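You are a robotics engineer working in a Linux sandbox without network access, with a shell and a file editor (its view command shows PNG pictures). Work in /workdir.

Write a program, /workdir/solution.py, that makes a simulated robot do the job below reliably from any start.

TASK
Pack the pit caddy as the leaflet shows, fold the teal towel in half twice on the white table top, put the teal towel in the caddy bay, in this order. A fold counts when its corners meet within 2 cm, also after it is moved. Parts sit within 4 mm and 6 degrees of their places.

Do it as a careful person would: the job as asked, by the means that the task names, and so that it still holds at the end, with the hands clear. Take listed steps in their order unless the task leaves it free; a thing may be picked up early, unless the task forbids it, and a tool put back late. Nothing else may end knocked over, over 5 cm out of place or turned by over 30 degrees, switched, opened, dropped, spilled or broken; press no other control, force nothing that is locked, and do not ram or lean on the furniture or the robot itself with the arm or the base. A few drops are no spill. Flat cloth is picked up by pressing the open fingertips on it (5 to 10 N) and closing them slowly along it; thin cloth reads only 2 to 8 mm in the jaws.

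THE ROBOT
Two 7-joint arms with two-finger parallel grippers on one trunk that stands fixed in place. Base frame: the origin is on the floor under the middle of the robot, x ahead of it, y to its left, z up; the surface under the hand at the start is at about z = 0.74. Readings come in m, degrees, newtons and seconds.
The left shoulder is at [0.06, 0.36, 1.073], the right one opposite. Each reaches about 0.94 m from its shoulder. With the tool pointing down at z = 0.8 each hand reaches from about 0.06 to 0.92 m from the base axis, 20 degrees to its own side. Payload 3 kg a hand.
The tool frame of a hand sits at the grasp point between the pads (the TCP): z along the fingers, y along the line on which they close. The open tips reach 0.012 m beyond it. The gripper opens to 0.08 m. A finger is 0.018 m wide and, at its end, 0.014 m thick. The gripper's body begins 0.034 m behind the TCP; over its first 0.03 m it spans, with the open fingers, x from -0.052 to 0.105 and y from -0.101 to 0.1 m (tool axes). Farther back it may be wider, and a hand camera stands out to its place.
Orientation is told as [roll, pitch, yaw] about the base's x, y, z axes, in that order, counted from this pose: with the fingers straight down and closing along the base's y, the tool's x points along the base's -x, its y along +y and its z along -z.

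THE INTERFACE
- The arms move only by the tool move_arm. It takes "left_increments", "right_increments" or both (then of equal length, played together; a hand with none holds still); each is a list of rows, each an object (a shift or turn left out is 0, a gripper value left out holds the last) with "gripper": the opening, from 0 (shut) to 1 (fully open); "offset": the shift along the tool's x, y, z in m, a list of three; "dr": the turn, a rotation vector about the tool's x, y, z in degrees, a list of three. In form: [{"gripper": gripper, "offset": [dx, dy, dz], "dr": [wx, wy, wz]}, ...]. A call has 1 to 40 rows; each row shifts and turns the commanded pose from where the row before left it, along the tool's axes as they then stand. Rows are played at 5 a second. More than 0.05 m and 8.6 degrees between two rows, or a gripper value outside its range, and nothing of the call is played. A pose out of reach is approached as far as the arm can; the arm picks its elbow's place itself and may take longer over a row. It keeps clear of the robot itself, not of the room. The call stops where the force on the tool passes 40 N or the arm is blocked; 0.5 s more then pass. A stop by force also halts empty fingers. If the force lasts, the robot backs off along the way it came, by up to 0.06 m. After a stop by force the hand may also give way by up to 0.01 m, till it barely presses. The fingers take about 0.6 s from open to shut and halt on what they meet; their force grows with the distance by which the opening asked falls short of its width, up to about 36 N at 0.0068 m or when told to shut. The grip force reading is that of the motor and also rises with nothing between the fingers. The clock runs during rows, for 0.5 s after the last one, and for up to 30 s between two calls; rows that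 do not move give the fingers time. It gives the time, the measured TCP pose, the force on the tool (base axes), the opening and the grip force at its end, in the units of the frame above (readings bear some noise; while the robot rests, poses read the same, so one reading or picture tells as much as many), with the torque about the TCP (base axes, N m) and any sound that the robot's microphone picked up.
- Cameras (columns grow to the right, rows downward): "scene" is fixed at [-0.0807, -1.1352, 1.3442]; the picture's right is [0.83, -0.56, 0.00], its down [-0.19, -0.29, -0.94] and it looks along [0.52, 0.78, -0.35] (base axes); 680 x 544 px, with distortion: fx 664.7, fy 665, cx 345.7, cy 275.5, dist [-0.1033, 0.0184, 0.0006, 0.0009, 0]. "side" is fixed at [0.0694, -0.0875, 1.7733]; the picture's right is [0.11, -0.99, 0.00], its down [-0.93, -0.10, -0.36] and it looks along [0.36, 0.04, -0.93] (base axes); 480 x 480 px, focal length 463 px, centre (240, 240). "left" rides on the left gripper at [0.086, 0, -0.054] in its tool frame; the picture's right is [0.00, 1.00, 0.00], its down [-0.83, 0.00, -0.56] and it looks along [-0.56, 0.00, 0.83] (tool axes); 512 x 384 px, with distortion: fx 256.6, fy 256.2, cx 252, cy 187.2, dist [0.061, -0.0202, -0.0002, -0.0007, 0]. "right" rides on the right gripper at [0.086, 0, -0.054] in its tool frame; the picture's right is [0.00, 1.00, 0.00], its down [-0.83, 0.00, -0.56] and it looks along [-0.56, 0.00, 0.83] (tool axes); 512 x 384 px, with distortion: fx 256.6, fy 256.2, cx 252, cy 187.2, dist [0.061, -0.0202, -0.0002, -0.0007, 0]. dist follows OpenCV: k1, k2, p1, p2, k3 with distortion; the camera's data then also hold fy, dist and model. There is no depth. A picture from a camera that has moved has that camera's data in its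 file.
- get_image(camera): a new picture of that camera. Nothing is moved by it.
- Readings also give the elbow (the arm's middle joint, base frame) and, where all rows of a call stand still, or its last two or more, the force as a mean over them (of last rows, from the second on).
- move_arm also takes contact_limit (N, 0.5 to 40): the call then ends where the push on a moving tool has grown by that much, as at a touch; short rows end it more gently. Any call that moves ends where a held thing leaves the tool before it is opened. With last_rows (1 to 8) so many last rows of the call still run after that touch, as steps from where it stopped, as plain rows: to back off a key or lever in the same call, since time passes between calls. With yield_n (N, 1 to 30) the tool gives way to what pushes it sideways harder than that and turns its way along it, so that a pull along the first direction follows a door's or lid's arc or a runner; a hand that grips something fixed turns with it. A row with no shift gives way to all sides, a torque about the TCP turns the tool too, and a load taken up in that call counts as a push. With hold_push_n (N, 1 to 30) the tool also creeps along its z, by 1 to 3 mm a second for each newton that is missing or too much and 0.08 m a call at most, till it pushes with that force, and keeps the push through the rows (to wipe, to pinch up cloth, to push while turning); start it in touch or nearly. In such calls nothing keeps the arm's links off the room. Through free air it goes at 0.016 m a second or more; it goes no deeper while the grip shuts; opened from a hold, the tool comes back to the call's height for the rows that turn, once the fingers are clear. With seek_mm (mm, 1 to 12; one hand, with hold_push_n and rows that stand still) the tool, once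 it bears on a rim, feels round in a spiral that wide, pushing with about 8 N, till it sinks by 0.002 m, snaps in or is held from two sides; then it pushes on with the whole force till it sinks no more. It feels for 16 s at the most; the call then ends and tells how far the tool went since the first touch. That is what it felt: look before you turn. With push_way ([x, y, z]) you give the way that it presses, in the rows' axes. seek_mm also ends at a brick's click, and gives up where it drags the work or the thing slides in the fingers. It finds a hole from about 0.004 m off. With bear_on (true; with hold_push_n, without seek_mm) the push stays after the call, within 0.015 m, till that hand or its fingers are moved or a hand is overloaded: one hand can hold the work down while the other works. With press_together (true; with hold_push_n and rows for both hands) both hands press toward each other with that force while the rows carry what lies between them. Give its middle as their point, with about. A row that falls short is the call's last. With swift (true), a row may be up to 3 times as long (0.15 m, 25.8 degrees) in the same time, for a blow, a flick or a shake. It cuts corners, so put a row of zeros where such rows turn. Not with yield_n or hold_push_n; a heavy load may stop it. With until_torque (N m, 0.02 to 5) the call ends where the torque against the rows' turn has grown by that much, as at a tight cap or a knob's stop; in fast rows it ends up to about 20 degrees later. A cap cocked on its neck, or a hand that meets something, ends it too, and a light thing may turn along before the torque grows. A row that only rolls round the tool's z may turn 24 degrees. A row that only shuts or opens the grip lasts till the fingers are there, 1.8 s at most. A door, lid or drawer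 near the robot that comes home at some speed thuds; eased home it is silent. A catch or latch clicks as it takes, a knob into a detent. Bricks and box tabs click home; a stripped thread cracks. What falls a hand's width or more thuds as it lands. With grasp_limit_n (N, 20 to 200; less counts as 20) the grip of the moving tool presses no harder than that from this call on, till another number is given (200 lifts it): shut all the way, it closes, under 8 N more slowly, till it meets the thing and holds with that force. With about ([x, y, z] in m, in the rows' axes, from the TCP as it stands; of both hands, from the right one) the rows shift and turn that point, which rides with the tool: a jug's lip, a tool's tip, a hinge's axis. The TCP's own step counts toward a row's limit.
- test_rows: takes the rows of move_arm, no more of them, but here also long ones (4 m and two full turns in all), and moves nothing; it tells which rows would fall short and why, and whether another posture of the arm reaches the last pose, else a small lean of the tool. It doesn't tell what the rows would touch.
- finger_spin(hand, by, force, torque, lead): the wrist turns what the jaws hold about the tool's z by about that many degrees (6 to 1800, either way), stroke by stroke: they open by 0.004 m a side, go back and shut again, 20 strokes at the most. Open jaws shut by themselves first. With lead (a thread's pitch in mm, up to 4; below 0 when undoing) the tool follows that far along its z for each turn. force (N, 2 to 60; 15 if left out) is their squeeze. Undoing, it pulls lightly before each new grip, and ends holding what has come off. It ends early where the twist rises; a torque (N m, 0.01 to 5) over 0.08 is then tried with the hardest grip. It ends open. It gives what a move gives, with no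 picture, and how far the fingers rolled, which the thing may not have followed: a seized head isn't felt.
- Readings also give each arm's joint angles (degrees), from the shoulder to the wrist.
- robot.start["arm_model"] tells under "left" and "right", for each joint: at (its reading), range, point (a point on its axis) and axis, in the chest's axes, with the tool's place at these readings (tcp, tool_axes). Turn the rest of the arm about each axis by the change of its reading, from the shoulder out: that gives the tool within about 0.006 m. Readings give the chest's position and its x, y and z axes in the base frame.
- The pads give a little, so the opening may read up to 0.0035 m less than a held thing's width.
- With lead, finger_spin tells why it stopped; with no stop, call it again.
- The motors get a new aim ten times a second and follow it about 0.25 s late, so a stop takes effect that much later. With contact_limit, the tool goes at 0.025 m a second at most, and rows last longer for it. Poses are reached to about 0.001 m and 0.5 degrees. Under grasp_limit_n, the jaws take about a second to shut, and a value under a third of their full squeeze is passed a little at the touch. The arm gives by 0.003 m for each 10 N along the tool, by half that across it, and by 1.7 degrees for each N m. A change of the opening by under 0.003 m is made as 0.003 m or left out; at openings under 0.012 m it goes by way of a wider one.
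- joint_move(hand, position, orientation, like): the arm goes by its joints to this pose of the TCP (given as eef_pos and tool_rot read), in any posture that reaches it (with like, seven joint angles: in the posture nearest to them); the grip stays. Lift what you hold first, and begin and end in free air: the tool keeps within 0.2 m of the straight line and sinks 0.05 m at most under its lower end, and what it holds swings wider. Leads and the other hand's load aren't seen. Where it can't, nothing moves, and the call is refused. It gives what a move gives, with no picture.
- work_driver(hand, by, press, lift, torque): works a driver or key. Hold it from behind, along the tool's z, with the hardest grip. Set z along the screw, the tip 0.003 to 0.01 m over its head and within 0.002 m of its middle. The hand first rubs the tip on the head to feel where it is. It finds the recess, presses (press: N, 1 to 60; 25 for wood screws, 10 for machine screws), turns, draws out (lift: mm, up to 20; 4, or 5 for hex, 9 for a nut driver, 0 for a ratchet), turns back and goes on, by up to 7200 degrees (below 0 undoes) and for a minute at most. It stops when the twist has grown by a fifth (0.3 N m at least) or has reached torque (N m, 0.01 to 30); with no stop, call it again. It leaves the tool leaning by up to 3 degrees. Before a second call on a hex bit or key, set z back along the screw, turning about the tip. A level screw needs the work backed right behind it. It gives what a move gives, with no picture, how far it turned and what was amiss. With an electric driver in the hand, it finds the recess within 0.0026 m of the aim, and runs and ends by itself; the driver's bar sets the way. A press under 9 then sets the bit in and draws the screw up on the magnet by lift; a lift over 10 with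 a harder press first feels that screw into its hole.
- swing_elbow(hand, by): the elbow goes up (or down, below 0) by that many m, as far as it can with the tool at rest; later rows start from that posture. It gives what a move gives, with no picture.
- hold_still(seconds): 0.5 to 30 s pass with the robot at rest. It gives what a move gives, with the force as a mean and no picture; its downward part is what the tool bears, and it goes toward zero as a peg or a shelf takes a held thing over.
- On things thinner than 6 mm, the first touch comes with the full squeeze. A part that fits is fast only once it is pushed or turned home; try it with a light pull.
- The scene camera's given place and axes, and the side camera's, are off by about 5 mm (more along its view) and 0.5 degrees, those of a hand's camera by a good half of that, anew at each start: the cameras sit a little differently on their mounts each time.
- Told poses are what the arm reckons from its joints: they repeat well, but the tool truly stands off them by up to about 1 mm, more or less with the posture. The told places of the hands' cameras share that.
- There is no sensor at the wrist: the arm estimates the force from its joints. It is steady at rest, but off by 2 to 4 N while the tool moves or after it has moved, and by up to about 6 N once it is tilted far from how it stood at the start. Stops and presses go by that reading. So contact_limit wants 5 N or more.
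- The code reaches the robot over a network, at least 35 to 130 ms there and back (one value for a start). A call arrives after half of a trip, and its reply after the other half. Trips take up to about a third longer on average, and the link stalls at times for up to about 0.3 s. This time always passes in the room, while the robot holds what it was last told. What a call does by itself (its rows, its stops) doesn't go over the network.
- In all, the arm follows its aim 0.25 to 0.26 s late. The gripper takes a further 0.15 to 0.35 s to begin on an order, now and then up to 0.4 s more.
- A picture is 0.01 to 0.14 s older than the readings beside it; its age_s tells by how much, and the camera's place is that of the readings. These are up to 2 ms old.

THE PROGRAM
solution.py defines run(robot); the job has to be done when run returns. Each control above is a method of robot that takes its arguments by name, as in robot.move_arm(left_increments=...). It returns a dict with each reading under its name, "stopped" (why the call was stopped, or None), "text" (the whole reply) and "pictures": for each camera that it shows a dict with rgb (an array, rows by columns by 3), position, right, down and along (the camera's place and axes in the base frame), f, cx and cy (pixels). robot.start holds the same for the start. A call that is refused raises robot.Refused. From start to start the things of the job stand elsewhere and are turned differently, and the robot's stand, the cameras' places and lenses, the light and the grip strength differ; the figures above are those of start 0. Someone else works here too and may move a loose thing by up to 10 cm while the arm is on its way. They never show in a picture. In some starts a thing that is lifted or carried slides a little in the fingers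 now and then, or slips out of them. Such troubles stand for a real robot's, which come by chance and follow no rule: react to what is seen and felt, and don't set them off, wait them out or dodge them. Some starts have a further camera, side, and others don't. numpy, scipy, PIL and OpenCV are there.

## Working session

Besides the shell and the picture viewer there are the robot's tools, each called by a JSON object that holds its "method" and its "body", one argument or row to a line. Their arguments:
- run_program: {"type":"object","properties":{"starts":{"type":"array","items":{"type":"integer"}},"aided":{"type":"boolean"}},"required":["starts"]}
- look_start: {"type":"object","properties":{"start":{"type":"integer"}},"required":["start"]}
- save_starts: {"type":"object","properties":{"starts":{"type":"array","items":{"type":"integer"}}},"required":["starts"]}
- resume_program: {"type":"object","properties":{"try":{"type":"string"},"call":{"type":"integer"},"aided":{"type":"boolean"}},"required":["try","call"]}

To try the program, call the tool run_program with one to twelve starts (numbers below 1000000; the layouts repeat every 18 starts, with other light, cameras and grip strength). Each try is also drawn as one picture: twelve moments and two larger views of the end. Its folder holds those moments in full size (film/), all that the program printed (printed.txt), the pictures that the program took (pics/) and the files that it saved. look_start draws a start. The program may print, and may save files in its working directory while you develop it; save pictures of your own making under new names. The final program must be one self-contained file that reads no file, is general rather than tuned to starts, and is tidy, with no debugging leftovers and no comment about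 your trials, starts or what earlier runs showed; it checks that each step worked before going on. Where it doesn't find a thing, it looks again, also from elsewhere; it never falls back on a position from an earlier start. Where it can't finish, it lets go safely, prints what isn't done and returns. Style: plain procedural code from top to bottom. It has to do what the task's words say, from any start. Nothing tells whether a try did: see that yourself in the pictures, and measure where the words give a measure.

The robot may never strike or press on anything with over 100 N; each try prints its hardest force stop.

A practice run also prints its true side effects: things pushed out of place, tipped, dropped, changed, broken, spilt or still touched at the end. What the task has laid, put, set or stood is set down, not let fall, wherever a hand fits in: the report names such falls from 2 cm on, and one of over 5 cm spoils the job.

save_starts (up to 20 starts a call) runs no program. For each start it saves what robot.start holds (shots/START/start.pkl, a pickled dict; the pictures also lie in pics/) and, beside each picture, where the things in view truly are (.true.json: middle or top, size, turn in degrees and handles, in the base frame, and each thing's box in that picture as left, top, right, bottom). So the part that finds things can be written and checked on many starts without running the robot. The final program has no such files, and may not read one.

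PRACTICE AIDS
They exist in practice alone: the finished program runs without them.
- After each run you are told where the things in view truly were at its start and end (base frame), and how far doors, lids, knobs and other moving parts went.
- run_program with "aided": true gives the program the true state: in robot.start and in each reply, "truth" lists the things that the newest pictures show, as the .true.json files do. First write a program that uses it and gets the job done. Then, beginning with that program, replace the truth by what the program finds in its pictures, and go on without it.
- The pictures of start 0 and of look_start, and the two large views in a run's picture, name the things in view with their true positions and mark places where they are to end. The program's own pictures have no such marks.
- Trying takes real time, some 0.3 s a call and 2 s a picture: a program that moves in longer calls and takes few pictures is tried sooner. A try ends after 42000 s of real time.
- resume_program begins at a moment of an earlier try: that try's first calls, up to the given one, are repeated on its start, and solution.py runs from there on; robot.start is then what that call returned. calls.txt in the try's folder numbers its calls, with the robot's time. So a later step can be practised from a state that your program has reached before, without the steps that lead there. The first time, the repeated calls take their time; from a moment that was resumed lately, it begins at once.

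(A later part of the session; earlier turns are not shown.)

```bash
cd /workdir; cat src/i_towel.py
```

```text
# ---------------------------------------------------------------- handling the towel

NIP_OPENING, NIP_PUSH, FINGERTIP = 0.045, 5.5, np.array([0.018, 0.014, 0.012])
FLAP = 0.038  # A hem is scooped up with one fingertip beside it and the other one this far in.
NIP_PITCHES = (-15, 12)
NEAT_TIP = 0.006  # A corner that falls short by more than this is curled or folded in.
MOST_ASKEW = 105  # The line between the hands may turn this far before the arms cross.


def fingertips_down(spot, yaw, pitch):
    """The poses at which the lowest line of the fingertips lies on the table, midway over the spot."""
    spot, yaw, pitch = np.asarray(spot, float), np.asarray(yaw, float), np.asarray(pitch, float)
    edge, (cos, sin) = np.sign(pitch) * FINGERTIP[0] / 2, np.moveaxis(direction(pitch), -1, 0)
    place = spot - direction(yaw) * (edge * cos - FINGERTIP[2] * sin)[..., None]
    height = state["table"] + FINGERTIP[2] * cos + edge * sin
    return np.stack(np.broadcast_arrays(place[..., 0], place[..., 1], height, 0.0, pitch, yaw), -1)


def abreast(goals, starts=None):
    """Ways to the goals on which two hands swing round each other, so that neither crosses the other's place."""
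    ways = {hand: segment((starts or state["aim"])[hand], goal, 5) for hand, goal in goals.items()}
    if len(goals) == 2:
        middles, gaps = (ways["left"] + ways["right"])[:, :2] / 2, (ways["left"] - ways["right"])[[0, -1], :2]
        halves = direction(90 + segment(*wrap(heading(gaps) - 90), 5)) * segment(*length(gaps), 5)[:, None] / 2
        for hand in goals:
            ways[hand][:, :2] = middles + SIDE[hand] * halves
    return {hand: way[1:] for hand, way in ways.items()}


def corner_nips(hand, corner, facing):
    """Poses for pinching a corner, with the hand facing about that way.

    A flat corner is scooped up from outside. Where the cloth lies in folds, the fingers close across
    the tip, so that they catch nothing else.
    """
    if corner["flat"]:
        closings = heading(corner["inward"]) + np.array([-44, 0, 44]) * (1 if corner["square"] else 0.6)
        spots = corner["tip"] + 0.017 * corner["inward"] + direction(closings) * (FLAP - NIP_OPENING / 2 - 0.012)
    else:
        closings = heading(corner["inward"]) + np.array([65, 90, 115])
        spots = np.tile(corner["tip"] + 0.026 * corner["inward"], (3, 1))
    yaws = wrist_yaw(hand, spots, facing + wrap(closings - 90 - facing, 180))[0]
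    return np.vstack([fingertips_down(spots, yaws, pitch) for pitch in NIP_PITCHES])


def cramped(hand, spots):
    """From 0 to 1, how near these spots are to the shoulder, where the arm presses less gently."""
    return ramp(length(spots[..., :2] - SHOULDERS[hand][:2]), 0.53, 0.35)


def can_nip(hand, pose):
    return pose[0] > state["front"] + 0.03 and length(pose[:2] - SHOULDERS[hand][:2]) > 0.34


def make_way(robot, hands):
    """Takes the other hand to its resting place if only one is to work."""
    if len(hands) == 1:
        hop(robot, {OTHER[hand]: rest_pose(OTHER[hand]) for hand in hands}, opening=0.08)


def free_hands(poses, cloud, opening=NIP_OPENING, margin=0.012):
    return all(clearance(raised(pose, 0.003), opening, cloud) > margin for pose in poses)


def nip(robot, poses, inward=None):
    """Presses the open fingertips on the cloth, pinches it up and takes them off the table.

    Given the way from a hem into the cloth, the inner finger stays put and the outer one goes the whole way.
    """
    def rise(by):
        move(robot, {hand: [raised(state["aim"][hand], by)] for hand in poses})

    def rows(hand):
        width = state["width"][hand]
        count = int(np.ceil(width / 0.005 - 0.1))
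        slide = 0 if inward is None else np.sign(tool_axes(poses[hand])[:2, 1] @ inward) * width / count / 2
        closing = [{"gripper": float(opening / 0.08), "offset": [0, float(slide), 0]}
                   for opening in np.linspace(width, 0, count + 1)[1:]]
        return [{}] * 3 + closing + [{}]

    if move(robot, {hand: [raised(pose, 0.03)] for hand, pose in poses.items()}, step=0.03):
        return False
    trust_readings(*poses)
    if move(robot, {hand: [raised(pose, 0.005)] for hand, pose in poses.items()}, contact_limit=8) == "out of reach":
        return False
    down = unit(sum(-UP @ tool_axes(pose) for pose in poses.values()))
    reply = robot.move_arm(**{hand + "_increments": rows(hand) for hand in poses},
                           hold_push_n=NIP_PUSH, push_way=down.tolist(), grasp_limit_n=200)
    note(reply, exact=poses)
    if reply["stopped"]:
        rise(0.002)
        note(robot.move_arm(**{hand + "_increments": [{"gripper": 0.0}] for hand in poses}))
    rise(0.006)
    return all(map(has_cloth, poses))


def has_cloth(hand, layers=1):
    """Whether at least so many layers of cloth lie between the fingers."""
    return {1: 0.0007, 4: 0.003}[layers] < state["width"][hand] < 0.03


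def leave_cloth(robot, hands, opening=0.06):
    if hands:
        note(robot.move_arm(**{hand + "_increments": [{"gripper": opening / 0.08}] for hand in hands}))
        move(robot, {hand: [raised(state["aim"][hand], 0.06)] for hand in hands}, step=0.02)


def take_cloth(robot, poses):
    """Pinches the cloth with each hand at its pose; lets go again unless all of them get hold of it."""
    for hand, pose in poses.items():
        for _ in range(3):
            if nip(robot, {hand: pose}):
                break
            leave_cloth(robot, [hand], NIP_OPENING)
        else:
            leave_cloth(robot, list(poses))
            return False
    return True


def pair_merit(outline, first, second):
    """How much it promises to lift the towel by these two points of its outline.

    The ends of a side are best, those of a long one once the towel is fairly open. The ends of a
    diagonal lead nowhere, and neither does the same span twice running, unless it is a whole long side.
    """
    gap = length(second - first)
    beside = (outline - first) @ left_of(unit(second - first))
    is_side = ramp(min(beside.max(), -beside.min()), 0.06, 0.015) * ramp(gap, 0.42, 0.395)
    diagonal = ramp(gap / length(outline[::5, None] - outline[::5]).max(), 0.85, 1)
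    is_long = ramp(gap, 0.28, 0.32)
    repeated = gap < TOWEL_LONG - 0.02 and -0.01 < gap - state["spacing"] < 0.06
    promise = is_side * (1 - 0.8 * diagonal) * (1 + 1.5 * is_long * ramp(area_of(outline), 0.06, 0.08))
    return (0.3 + promise) * (1 - 0.65 * repeated) * ramp(gap, 0.06, 0.2)


def inner_spots(outline):
    spots = lattice(*map(span, outline.min(axis=0), outline.max(axis=0), (0.025, 0.025)))
    return spots[[cv2.pointPolygonTest(np.float32(outline), spot, True) > 0.006 for spot in spots.tolist()]]


def ground_at(spot):
    """How far over the table cloth lies here."""
    return CADDY_FLOOR * (np.abs(caddy_spots(spot)) < CADDY_HALF).all()


def plan_lift(robot, outline, corners):
    """Chooses two corners to lift the towel by, or else one, or else any spot; returns each hand's corner and pose.

    A little chance is mixed in, so that a choice that leads nowhere isn't made over and over.
    """
    plans, cloud = [], obstacles()
    corners = [(corner, corner["score"] * state["dice"].uniform(0.75, 1.25)) for corner in corners[:7]]
    for (left, left_score), (right, right_score) in permutations(corners, 2):
        gap = left["tip"] - right["tip"]
        if length(gap) > 0.17 and abs(wrap(heading(gap) - 90)) < MOST_ASKEW:
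            facings, picks = {"left": heading(-gap), "right": heading(gap)}, dict(zip(HANDS, (left, right)))
            poses = {hand: corner_nips(hand, picks[hand], facings[hand])[order]
                     for hand, order in zip(HANDS, lattice(range(6), range(6)).T)}
            loads = effort({hand: np.stack([poses[hand], raised(poses[hand], 0.12)], 1) for hand in HANDS}, apart=0.12)
            square = sum(direction(2 * (poses[hand][:, 5] - facings[hand]))[:, 0] for hand in HANDS)
            ease = (0.66 + 0.17 * square) * (1 - 0.2 * sum(cramped(hand, poses[hand]) for hand in HANDS))
            merits = left_score * right_score * pair_merit(outline, left["tip"], right["tip"]) * ease
            plans += [(merits[k], loads[k], picks, {hand: poses[hand][k] for hand in HANDS}) for k in range(len(loads))]
    for hand, (corner, score), facing in product(HANDS, corners, (-90, 90)):
        plans += [(0.012 * score, effort({hand: np.array([pose, raised(pose, 0.12)])}), {hand: corner}, {hand: pose})
                  for pose in corner_nips(hand, corner, facing)]
    for hand, spot, yaw in product(HANDS, inner_spots(outline), (-90, 0, 90)):
        pose = raised(fingertips_down(spot, state["caddy"][2] + yaw, NIP_PITCHES[1]), ground_at(spot))
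        plans.append((1e-7 / length(spot - corners[0][0]["tip"]), effort({hand: pose[None]}), {}, {hand: pose}))
    tests = Counter()
    for _, load, picks, poses in sorted(plans, key=lambda plan: -plan[0] * (1 - 0.35 * plan[1])):
        handy = load < 1 and all(can_nip(hand, pose) for hand, pose in poses.items())
        sort = (bool(picks), *poses)
        if handy and tests[sort] < 12 and free_hands(poses.values(), cloud):
            tests[sort] += 1
            make_way(robot, poses)
            if can_approach(robot, poses):
                return picks, poses
    return {}, {}


def approach(poses, height=0.26):
    """The ways on which the hands, from high over the table, come to hover over these poses."""
    ways = abreast({hand: at_height(pose, height) for hand, pose in poses.items()})
    return {hand: np.array([*ways[hand], raised(pose, 0.12)]) for hand, pose in poses.items()}


def can_approach(robot, poses, height=0.26):
    ways = approach(poses, height)
    return effort(ways) < 1.15 and in_reach(robot, {hand: [*ways[hand], raised(poses[hand], 0.003)] for hand in poses})


# Hanging cloth is laid along a course: how far the hands have travelled, and how high the fingertips are.
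# A frame tells where: the place at which the hands' middle ends, the heading square to the line between
# the hands, and the lead, which is 1 if they travel along that heading and -1 if against it.

def travel(frames):
    return direction(frames[..., 2]) * frames[..., 3:]


def free_frames(headings, leads, depth, width):
    """The frames in which cloth of this size lands on the bare table, with a cost for lack of room."""
    x, y = state["walls"] - ROOM
    frames = lattice(span(x - 0.14, x + 0.31, 0.025), span(y - 0.66, y - 0.16, 0.025), headings, leads)
    rim = lattice(np.linspace(-depth, 0.04, 5), np.linspace(-width / 2, width / 2, 5))
    ahead = travel(frames)[:, None]
    room = room_at(frames[:, None, :2] + ahead * rim[:, :1] + left_of(ahead) * rim[:, 1:]).min(axis=1)
    return frames[room > 0.01], 4 * np.maximum(0.08 - room[room > 0.01], 0)


def lay_ways(frames, pitches, spacing, course):
    ahead, ways = travel(frames)[:, None], {}
    for hand, pitch in pitches.items():
        spots = (frames[:, None, :2] + ahead * (course[:, :1] - course[-1, 0])
                 + left_of(direction(frames[:, 2:3])) * SIDE[hand] * spacing / 2)
        yaw = wrist_yaw(hand, frames, frames[:, 2] - 90 * SIDE[hand])[0]
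        ways[hand] = fingertips_down(spots, yaw[:, None], pitch) + course[:, 1:] * np.eye(6)[2]
        ways[hand][..., :2] = spots
    return ways


def rate_lays(frames, costs, hands, spacing, course, tilts=(NIP_PITCHES, NIP_PITCHES), apart=0.09):
    """The frames that the arms can manage, each with its cost and the hands' ways."""
    lays = []
    for pitches in lattice(*tilts[:len(hands)]) if len(frames) else ():
        ways = lay_ways(frames, dict(zip(hands, pitches)), spacing, course)
        idle = {hand: np.broadcast_to(state["aim"][hand], (len(frames), len(course), 6)) for hand in HANDS}
        loads = effort({**idle, **ways}, apart)
        lays += [(costs[k] + max(loads[k], 0.3) - 0.002 * sum(pitches), frames[k],
                  {hand: ways[hand][k] for hand in ways}) for k in np.flatnonzero(loads < 1.1)]
    return lays


def reach_lay(robot, lays):
    """Takes the hanging cloth to the start of the best lay that is free and in reach; returns the ways on, or None."""
    cloud, tried = obstacles(), []
    for _, frame, ways in sorted(lays, key=lambda lay: lay[0])[:1500]:
        if len(tried) > 14 or any(length((frame - other) * [1, 1, 0.003, 1]) < 0.04 for other in tried):
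            continue
        if all(free_hands(way[:0:-1], cloud) for way in ways.values()):
            tried.append(frame)
            lead_in = abreast({hand: way[0] for hand, way in ways.items()})
            if (effort(lead_in) < max(effort(ways), 0.95) + 0.2
                    and in_reach(robot, {hand: [*lead_in[hand], *way[1:]] for hand, way in ways.items()})):
                state.update(way=travel(frame), towel=frame[:2].copy())
                return None if move(robot, lead_in, step=0.02) else {hand: way[1:] for hand, way in ways.items()}
    return None


def give_up(robot):
    """Lowers whatever cloth the hands hold to the table and leaves it there."""
    hands = [hand for hand in HANDS if has_cloth(hand)]
    for height in np.arange(0.03, SAFE_HEIGHT, 0.03) if hands else ():
        lowered = {hand: [at_height(state["aim"][hand], height)] for hand in hands}
        if all(free_hands(way, obstacles()) for way in lowered.values()):
            move(robot, lowered, step=0.02)
            state["towel"] = np.mean([state["aim"][hand][:2] for hand in hands], axis=0)
            break
    leave_cloth(robot, hands)
    state.update(folds=0, way=np.zeros(2))


def lift(robot, hands, height):
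    """Lifts the cloth gently; False if a hand has lost it."""
    move(robot, {hand: [at_height(state["aim"][hand], height)] for hand in hands}, step=0.018)
    return all(has_cloth(hand) for hand in hands)


def pull_taut(robot, widest):
    """Moves the hands apart till the cloth between them is straight; returns their distance."""
    def apart(by, **options):
        way = np.r_[unit((state["aim"]["left"] - state["aim"]["right"])[:2]), 0, 0, 0, 0]
        move(robot, {hand: [state["aim"][hand] + way * SIDE[hand] * by / 2] for hand in HANDS}, **options)

    def spacing():
        return length((state["pose"]["left"] - state["pose"]["right"])[:2])

    apart(widest - spacing(), step=0.0035, contact_limit=5)
    apart(-0.008)
    return spacing()


def hang_out(robot, hands):
    """Holds the towel up over the middle of the free table; returns the hands that still have it and their distance."""
    if not lift(robot, hands, 0.2 if len(hands) == 2 else 0.36):
        return go_on_alone(robot, hands)
    gap = length((state["aim"]["left"] - state["aim"]["right"])[:2])
    half, height = (gap / 2 - 0.005, 0.4) if len(hands) == 2 else (0.05, 0.48)
    middle = np.array([0.48, state["walls"][1] - ROOM[1] - 0.42, state["table"] + height, 0, -15, 0])
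    move(robot, abreast({hand: middle + SIDE[hand] * np.array([0, half, 0, 0, 0, -90]) for hand in hands}), step=0.03)
    spacing = pull_taut(robot, 0.46) if len(hands) == 2 and all(map(has_cloth, hands)) else 0.0
    return (hands, spacing) if all(map(has_cloth, hands)) else go_on_alone(robot, hands)


def go_on_alone(robot, hands):
    """Takes a hand that has lost the towel out of the way, and hangs the towel from the other one."""
    for hand in filter(has_cloth, hands):
        make_way(robot, [hand])
        return hang_out(robot, [hand])
    return [], 0.0


def lift_towel(robot, outline, corners):
    """Lifts the towel by two corners, or else by one, and lets it hang.

    Returns the hands that hold it, their distance, and to which side of them the hem hangs out:
    from -2 to 2, with 1 for each flat corner whose flap points ahead.
    """
    picks, poses = plan_lift(robot, outline, corners)
    state["folds"] = 0
    if not poses or move(robot, approach(poses), opening=NIP_OPENING) or not take_cloth(robot, poses):
        return [], 0.0, 0.0
    hands, spacing = hang_out(robot, list(poses))
    state["spacing"] = spacing
    return hands, spacing, -sum(SIDE[hand] * np.sign(picks[hand]["inward"] @ direction(poses[hand][5] + 90))
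                                for hand in hands if picks and picks[hand]["flat"])


def pair_effort(first, second):
    """How hard it would be to pinch cloth at both of these places at once; from about 1 on it can't be done."""
    things, efforts = cKDTree(obstacles()), []
    for spots, pitches in product(((first, second), (second, first)), lattice(NIP_PITCHES, NIP_PITCHES)):
        poses = {hand: fingertips_down(spot, wrist_yaw(hand, spot, heading(other - spot))[0], pitch)[:, None]
                 for hand, spot, other, pitch in zip(HANDS, spots, spots[::-1], pitches)}
        troubles = [effort(poses, apart=0.11), (np.abs(wrap(heading(spots[0] - spots[1]) - 90)) - 65) / (MOST_ASKEW - 65)]
        for hand, spot in zip(HANDS, spots):
            room = things.query(arm_points(hand, poses[hand])[:, 0, -3:], distance_upper_bound=0.1)[0].min(axis=1)
            troubles += [(0.1 - room) / 0.05, (0.07 - room_at(spot)) / 0.05, cramped(hand, spot)]
        efforts.append(np.max(troubles, axis=0) + 0.004 * sum(pitches - NIP_PITCHES[0]))
    return np.min(efforts, axis=0)


def flat_lays(hands, spacing, flaps, hang, share):
    """The ways of laying the hanging towel out, rated also by how well it can be taken next.

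    Its lower end meets the table at a slant, so that it trails and isn't folded under.
    """
    course = np.array([[0, hang + 0.03], [0.08, hang - 0.02], [(hang + 0.05) * share, 0.012 if abs(flaps) == 2 else 0.03]])
    headings = np.arange(-60, 61, 10) if spacing else np.arange(-180, 180, 15)
    frames, costs = free_frames(headings, [-1, 1], course[-1, 0] - 0.03, max(spacing + 0.05, 0.2))
    lays = rate_lays(frames, costs + 0.3 * flaps ** 2 * (frames[:, 3] * flaps < 0), hands, spacing, course)
    frames = np.reshape([frame for _, frame, _ in lays], (-1, 4))
    held, back, aside = frames[:, :2], -hang * travel(frames), spacing / 2 * left_of(travel(frames))
    if spacing > TOWEL_SHORT:
        later = np.mean([pair_effort(held + part * back + aside, held + part * back - aside) for part in (0.45, 1)], axis=0)
    else:
        later = np.min([pair_effort(held + side * aside, held + side * aside + back) for side in (-1, 1)], axis=0)
    slack = (1 - share) * (14 if spacing > TOWEL_SHORT else 3)
    return [(cost + slack + 2 * max(load, 0.3), *rest) for (cost, *rest), load in zip(lays, later)]


def lay_flat(robot, hands, spacing, flaps, turn_over):
    """Lays the hanging towel out, at its full length if there is room, and if it can with the side up that is asked."""
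    hang = np.interp(spacing, [0, 0.1, 0.24, 0.35], [0.42, 0.36, 0.36, 0.24 if abs(flaps) == 2 else 0.255])
    for shares in ((1.0, 0.85), (0.6,)):
        ways = reach_lay(robot, [lay for share in shares
                                 for lay in flat_lays(hands, spacing, -flaps if turn_over else flaps, hang, share)])
        if ways and not move(robot, ways, step=0.014):
            gap = (state["aim"]["right"] - state["aim"]["left"])[:2]
            state.update(towel=state["towel"] - state["way"] * hang / 2, turned=flaps * (left_of(gap) @ state["way"]) < 0)
            return unroll_hem(robot) if state["turned"] and abs(flaps) == 2 else leave_cloth(robot, hands)
    give_up(robot)


def unroll_hem(robot):
    """Lets go of a hem that curls back over the towel, and brushes it open with the fingers behind it."""
    note(robot.move_arm(**{hand + "_increments": [{"gripper": 0.3}] for hand in HANDS}))
    ways = {hand: state["aim"][hand] + np.outer([0, 0.055], np.r_[state["way"], 0, 0, 0, 0]) - 0.007 * np.eye(6)[2]
            for hand in HANDS}
    if free_hands([way[-1] for way in ways.values()], obstacles(), 0.024):
        move(robot, ways, step=0.008)
    move(robot, {hand: [raised(state["aim"][hand], 0.06)] for hand in HANDS}, step=0.02)


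def stroke(robot, hand, pose, outward):
    """Presses the shut fingertips on the cloth and opens them: one holds it, the other strokes it outward."""
    side = np.sign(tool_axes(pose)[:2, 1] @ outward)
    pose = pose + [0, 0, 0, 0.8 * side, 0, 0]
    if not go(robot, hand, raised(pose, 0.04), opening=0, step=0.02):
        trust_readings(hand)
        go(robot, hand, raised(pose, 0.006), contact_limit=8)
        rows = [{"gripper": part, "offset": [0, float(side * 0.0045), 0]} for part in np.linspace(0, 1, 10)[1:].tolist()]
        note(robot.move_arm(**{hand + "_increments": [{}] * 4 + rows + [{}]}, hold_push_n=5,
                            push_way=(-UP @ tool_axes(pose)).tolist()), exact=[hand])


def smooth_corner(robot, tip, outward):
    """Strokes a corner of the towel flat; returns whether it then lies there in full."""
    def course(pose):
        return pose + np.r_[tip - 0.065 * outward, 0, 0, 0, 0], pose + np.r_[tip - 0.005 * outward, 0.09, 0, 0, 0]

    options = [(hand, fingertips_down([0, 0], wrist_yaw(hand, tip, heading(outward) + side)[0], pitch))
               for hand, side, pitch in product(HANDS, (-90, 90), (0, -8, 8))]
    loads = [max(effort({hand: np.array(course(pose))}), 0.5) + 0.3 * cramped(hand, tip) + 0.03 * abs(pose[4])
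             + 0.001 * abs(pose[5]) for hand, pose in options]
    for hand, pose in (options[k] for k in np.argsort(loads) if loads[k] < 1.7):
        press, hover = course(pose)
        if can_nip(hand, press) and free_hands([press, at_height(hover, 0.016)], obstacles(), 0.03):
            make_way(robot, [hand])
            if in_reach(robot, {hand: [raised(hover, 0.1), hover, raised(press, 0.003)]}):
                break
    else:
        return None
    hop(robot, {hand: raised(hover, 0.1)})
    for _ in range(3):
        stroke(robot, hand, course(pose)[0], outward)
        hop(robot, {hand: course(pose)[1]}, opening=0.08)
        tip, short = tip_near(look(robot, hand), tip, outward)
        if short < NEAT_TIP:
            return True
    return False
```

```bash
cd /workdir; cat src/j_fold.py
```

```text
# ---------------------------------------------------------------- folding the towel
# Each fold is made by lifting the towel along its fold line, so that the halves hang side by side,
# and sweeping it down on the table with the fold leading.

# The towel after each fold: its size along the fold and across it, and how ragged its outline may be.
STRIP = (TOWEL_LONG + 0.003, TOWEL_SHORT / 2, 0.0103)
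PACKET = (TOWEL_SHORT / 2 + 0.002, TOWEL_LONG / 2 + 0.007, 0.0044)
LOOP_OPENING, LOOP_OUT, LOOP_PITCH, LOOP_TURN, LOOP_LIFT = 0.045, 0.004, -15, 18, 0.095
RIDGE_REACH, RIDGE_TIPS, RIDGE_PITCH, RIDGE_SLOPE = 0.108, 0.042, -40, 22
GATE = np.array([BAY[0], -CADDY_HALF[1] - 0.065])
SCOOP_OPENING, SCOOP_ROLL, DRAW_LIFT = 0.03, 7, 0.16
MOST_ROUNDS = 60


def sweep_course(hang, end):
    return np.array([[0, hang + 0.025], [0.8 * hang, 0.72 * hang], [1.45 * hang, end + 0.01], [1.45 * hang + 0.02, end]])


def ridge_ways(first, loop, outward):
    """The poses for the second fold: one hand pinches the loop and lifts it, the other takes the ridge that rises."""
    second, out = OTHER[first], np.concatenate([outward, np.zeros(outward.shape[:-1] + (4,))], -1)
    pinch = fingertips_down(loop + LOOP_OUT * outward, wrist_yaw(first, loop, heading(-outward))[0], LOOP_PITCH)
    take = raised(fingertips_down(loop - RIDGE_REACH * outward,
                                  wrist_yaw(second, loop, heading(outward))[0], RIDGE_PITCH), RIDGE_TIPS)
    lifted = pinch + [0, 0, LOOP_LIFT, 0, LOOP_TURN, 0]
    return {first: np.stack([pinch, lifted, lifted], -2),
            second: np.stack([raised(take, 0.06) - 0.07 * out, raised(take, 0.04) - 0.04 * out, take], -2)}


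def ridge_effort(first, loop, outward):
    crossed = np.maximum(-SIDE[first] * outward[..., 1] - 0.35, 0)
    return np.maximum(effort(ridge_ways(first, loop, outward)), 0.6 + 0.39 * cramped(first, loop)) + 10 * crossed


def strip_lays(leads, pitches, spacing):
    """The ways of laying the first fold, rated also by how well the second one can follow."""
    course = sweep_course(TOWEL_SHORT / 2 - 0.02, 0.012)
    frames, costs = free_frames(np.arange(-60, 61, 10), leads, course[-1, 0], TOWEL_LONG + 0.02)
    if len(frames):
        loops = frames[:, :2] + 0.015 * travel(frames)
        later = np.min([ridge_effort(hand, loops, travel(frames)) for hand in HANDS], axis=0)
        around = frames[:, None, :2] + np.array([[-0.28], [-0.2], [0.12]]) * travel(frames)[:, None]
        crowded = cKDTree(obstacles()).query(np.insert(around, 2, state["table"] + 0.1, axis=2))[0].min(axis=1) < 0.05
        costs += 2 * np.maximum(later, 0.6) + 2 * (later > 1) + crowded
    return rate_lays(frames, costs, HANDS, spacing, course, [[pitches[hand]] for hand in HANDS])


def fold_along(robot, first, second):
    """Folds the spread towel along its length, given the corners of a long side; False if the arms can't."""
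    inward, cloud = left_of(unit(second - first)), obstacles()
    ends = dict(zip(HANDS, sorted((first, second), key=lambda end: -end[1])))
    middles = {hand: ends[hand] + (TOWEL_SHORT / 2 - 0.002) * inward for hand in HANDS}
    across = unit(ends["left"] - ends["right"])
    onward = np.sign(-left_of(across) @ inward)

    def pose_at(hand, edge):
        spot = edge - SIDE[hand] * across * 0.012
        return fingertips_down(spot, wrist_yaw(hand, spot, heading(across) - 90 - 90 * SIDE[hand])[0], pitches[hand])

    options = []
    for pitches in (dict(zip(HANDS, pair)) for pair in lattice(NIP_PITCHES, NIP_PITCHES)):
        options.append((pitches, {hand: pose_at(hand, middles[hand]) for hand in HANDS}))
    for pitches, poses in sorted(options, key=lambda option: max(effort(approach(option[1])), 0.75)):
        lays = strip_lays([-1, 1], pitches, TOWEL_LONG - 0.04)
        if (lays and all(can_nip(*item) for item in poses.items())
                and free_hands(poses.values(), cloud) and can_approach(robot, poses)):
            break
    else:
        return False
    lead = min(lays, key=lambda lay: lay[0] + 0.4 * (lay[1][3] != onward))[1][3]
    if move(robot, approach(poses), opening=NIP_OPENING):
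        return True
    for hand in HANDS:
        view, outward = look(robot, hand), SIDE[hand] * across
        edge, base = edge_near(view, middles[hand], outward), edge_near(view, ends[hand] - 0.03 * outward, -inward)
        if edge is None or base is None:
            return False
        poses[hand] = pose_at(hand, edge + 0.7 * inward * ((base - ends[hand]) @ inward))
    if nip(robot, poses) and lift(robot, HANDS, 0.185):
        spacing = pull_taut(robot, TOWEL_LONG)
        ways = all(map(has_cloth, HANDS)) and reach_lay(robot, strip_lays([lead], pitches, spacing))
        if ways and not move(robot, ways, step=0.014):
            leave_cloth(robot, HANDS)
            state.update(folds=1, towel=state["towel"] - 0.05 * state["way"])
            return True
    give_up(robot)
    return True


def packet_lays(pitches, spacing):
    """The ways of laying the second fold so that it points at the end of the caddy's bay."""
    course = sweep_course(TOWEL_LONG / 2 - 0.022, 0.014)
    before, aside, askew, lead = lattice(span(0.07, 0.19, 0.02), span(-0.04, 0.1, 0.02), np.arange(-30, 31, 10), [-1, 1]).T
    way = direction(state["caddy"][2] + 90 + askew)
    ends = in_caddy(GATE)[:2] - way * before[:, None] - left_of(way) * aside[:, None]
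    frames = np.c_[ends, heading(way * lead[:, None]), lead]
    rim = lattice(np.linspace(-course[-1, 0], 0, 4), [-0.08, 0.08])
    room = room_at(ends[:, None] + way[:, None] * rim[:, :1] + left_of(way)[:, None] * rim[:, 1:]).min(axis=1)
    swing = np.abs(frames[:, 2] + 90 - heading(state["aim"]["left"] - state["aim"]["right"]) % 360)
    costs = 0.006 * np.abs(askew) + 0.5 * np.abs(aside) / before + 0.001 * np.abs(wrap(swing)) + 3 * np.abs(before - 0.12)
    fit = (room > 0.01) & (np.abs(frames[:, 2]) < 115) & (np.abs(aside) < 0.6 * before)
    return rate_lays(frames[fit], costs[fit], HANDS, spacing, course, pitches, apart=0.04)


def take_ridge(robot, first, loop, outward):
    """Gets hold of the strip's fold line with both hands and brings it level; False if a hand misses."""
    second, ways = OTHER[first], ridge_ways(first, loop, outward)
    if not nip(robot, {first: ways[first][0]}) or go(robot, first, ways[first][1], step=0.01):
        return False
    for lower in (0.0, 0.012):
        if go(robot, second, *raised(ways[second][1:], -lower), step=0.025, opening=0.08):
            return False
        note(robot.move_arm(**{second + "_increments": [{"gripper": part} for part in (0.7, 0.45, 0.2, 0.0)]}))
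        if has_cloth(second, 4):
            pivot, pose = (raised(state["aim"][hand], 0.135) for hand in (first, second))
            tilt = Rotation.from_rotvec(np.r_[left_of(outward), 0] * RIDGE_SLOPE, degrees=True)
            level = {first: [np.r_[pivot[:4], -16, pivot[5]]],
                     second: [np.r_[pivot[:3] + tilt.apply(pose[:3] - pivot[:3]), 0, -20, pose[5]]]}
            return move(robot, level, step=0.015) in (None, "out of reach")
        set_jaws(robot, second, 0.08)
    return False


def fold_across(robot, loop, outward):
    """Folds the strip in half, given the middle of its folded side; False if the arms can't."""
    cloud = obstacles()
    for first in sorted(HANDS, key=lambda hand: ridge_effort(hand, loop, outward)):
        ways = ridge_ways(first, loop, outward)
        lead_in = approach({hand: raised(way[0], 0 if hand == first else -0.1) for hand, way in ways.items()}, 0.17)
        if (ridge_effort(first, loop, outward) < 1.15 and effort(lead_in) < 1.15
                and all(free_hands([*lead_in[hand], *ways[hand]], cloud, 0.08) for hand in HANDS)
                and in_reach(robot, {hand: [*lead_in[hand], *raised(ways[hand], 0.003)] for hand in HANDS})):
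            break
    else:
        return False
    if move(robot, lead_in, opening=LOOP_OPENING):
        return True
    seen = edge_near(look(robot, first), loop, outward)
    if seen is None:
        return False
    if take_ridge(robot, first, seen, outward) and all(map(has_cloth, HANDS)):
        aims = state["aim"]
        lays = packet_lays([[aims[hand][4], -25] for hand in HANDS], length((aims["left"] - aims["right"])[:2]))
        ways = reach_lay(robot, lays)
        if ways and not move(robot, ways, step=0.014):
            leave_cloth(robot, HANDS)
            state.update(folds=2, towel=state["towel"] - 0.08 * state["way"])
            return True
    give_up(robot)
    return True


def smooth_towel(robot, outline, hems):
    """Strokes the four corners of the spread towel flat; returns how many of each hem's lie there in full."""
    neat = [0, 0]
    for k, end in sorted(product((0, 1), (0, 1)), key=lambda index: hems[index[0]][index[1], 1]):
        tip, ahead = hems[k][end], unit(hems[k][1] - hems[k][0])
        done = smooth_corner(robot, tip, unit(ahead * (2 * end - 1) - left_of(ahead)))
        neat[k] += length(outline - tip).min() < NEAT_TIP + 0.002 if done is None else done
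    return neat


def fold_towel(robot):
    """Spreads the towel till it lies flat and folds it twice, starting anew whenever a fold isn't neat."""
    while state["rounds"] < MOST_ROUNDS:
        state["rounds"] += 1
        outline, corners = see_towel(robot)
        strip = loop_of(outline, state["way"], *STRIP) if state["folds"] == 1 else None
        hems, flat = free_hems(outline, state["way"]), False
        if len(hems) == 2:
            flat = sum(smooth_towel(robot, outline, hems)) == 4
            outline, corners = see_towel(robot)
            hems, state["turned"] = free_hems(outline, state["way"]), False
        if not (strip and fold_across(robot, *strip) or flat and hems and fold_along(robot, *hems[0])):
            corners = [corner for hem in hems for corner in hem_corners(outline, hem)] + corners
            hands, spacing, flaps = lift_towel(robot, outline, corners)
            if hands:
                lay_flat(robot, hands, spacing, flaps, turn_over=not state["turned"])
        if state["folds"] == 2:
            return
    raise Unfinished("the towel could not be folded neatly")


# ---------------------------------------------------------------- putting the towel away

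def see_packet(robot):
    """Looks straight down at the folded towel and the caddy; returns the towel's outline, or None."""
    stand_back(robot)
    x, y = state["towel"]
    for ahead in (0.055, 0.11):
        place = np.r_[max(x + ahead, 0.42), (2 * y + state["caddy"][1]) / 3, state["table"] + SAFE_HEIGHT]
        view = look_from(robot, "left", np.r_[place, 0, 25, 0])
        outline = towel_outline([view], *work_area(), height=0.004)
        if outline is not None and follow_caddy(view):
            state["towel"] = centre_of(outline)
            break
    return outline


def draw_packet(robot, loop, outward, course):
    """Scoops up the packet's fold and draws it along a course of places in the caddy's frame and heights.

    Most of the packet stays on what it lies on, which keeps the layers together.
    """
    roll = np.radians(SCOOP_ROLL)
    spots = np.array([in_caddy(spot)[:2] for spot in course[:, :2]])
    yaws = segment(wrap(heading(outward) - 90), state["caddy"][2], len(course) + 1)[1:]

    def way_for(loop, pitch):
        scoop = fingertips_down(loop + outward * (0.0095 - SCOOP_OPENING / 2), wrap(heading(outward) - 90), pitch)
        scoop += [0, 0, ground_at(loop) + roll * (SCOOP_OPENING / 2 + FINGERTIP[2]), -SCOOP_ROLL, 0, 0]
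        return np.vstack([scoop, fingertips_down(spots, yaws, pitch) + course[:, 2:] * np.eye(6)[2]])

    cloud = obstacles()
    for pitch in sorted((-15, 12, 20), key=lambda pitch: max(effort({"left": way_for(loop, pitch)}), 0.5)):
        way = way_for(loop, pitch)
        if free_hands(way, cloud, SCOOP_OPENING, 0.002) and in_reach(robot, {"left": [raised(way[0], 0.12), *way]}):
            break
    else:
        return False
    if hop(robot, {"left": raised(way[0], 0.12)}, opening=SCOOP_OPENING):
        return False
    loop = edge_near(look(robot, "left"), loop, outward)
    if loop is None:
        return False
    way = way_for(loop, pitch)
    done = nip(robot, {"left": way[0]}, -outward) and has_cloth("left", 4)
    if done:
        way[0] = raised(state["aim"]["left"], 0.01)
        done = not any(go(robot, "left", *stretch, step=0.012) for stretch in np.array_split(way, 2))
        state["way"] = direction(state["aim"]["left"][5] + 90)
    done = done and has_cloth("left")
    leave_cloth(robot, ["left"], 0.026)
    return done


def stow_towel(robot):
    """Draws the packet up to the bay's end, looks at it again and draws it in; False if it isn't neat."""
    lined_up = False
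    for _ in range(7):
        outline = see_packet(robot)
        if outline is None:
            return False
        in_bay = (np.abs(caddy_spots(outline) - BAY) < BAY_HALF + 0.002).all(axis=1)
        packet = loop_of(outline, state["way"], *PACKET[:2], PACKET[2] + 0.003 * in_bay.any())
        if packet is None or in_bay.all():
            return packet is not None
        grip = caddy_spots(packet[0] - 0.02 * packet[1])
        if lined_up:
            over = np.array([[-0.165, 0.07], [-0.14, 0.085], [-0.10, 0.085], [-0.04, 0.055], [0.02, 0.035], [0.086, 0.018]])
            course = np.c_[np.full(len(over), BAY[0]), over][over[:, 0] > min(grip[1] + 0.015, 0.08)]
        else:
            goal = np.r_[GATE[0], max(GATE[1] - 0.02, grip[1] + 0.05)]
            course = np.c_[goal - np.outer([1.3, 0.5, 0], unit(goal - grip)) * DRAW_LIFT,
                           [DRAW_LIFT, 0.65 * DRAW_LIFT, 0.014]]
        if draw_packet(robot, *packet, course):
            state["towel"], lined_up = state["aim"]["left"][:2] - 0.08 * state["way"], True
    raise Unfinished("the folded towel could not be put into the bay")


def pack_towel(robot):
    chart_table(robot)
    fold_towel(robot)
    while not stow_towel(robot):
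        fold_towel(robot)
```

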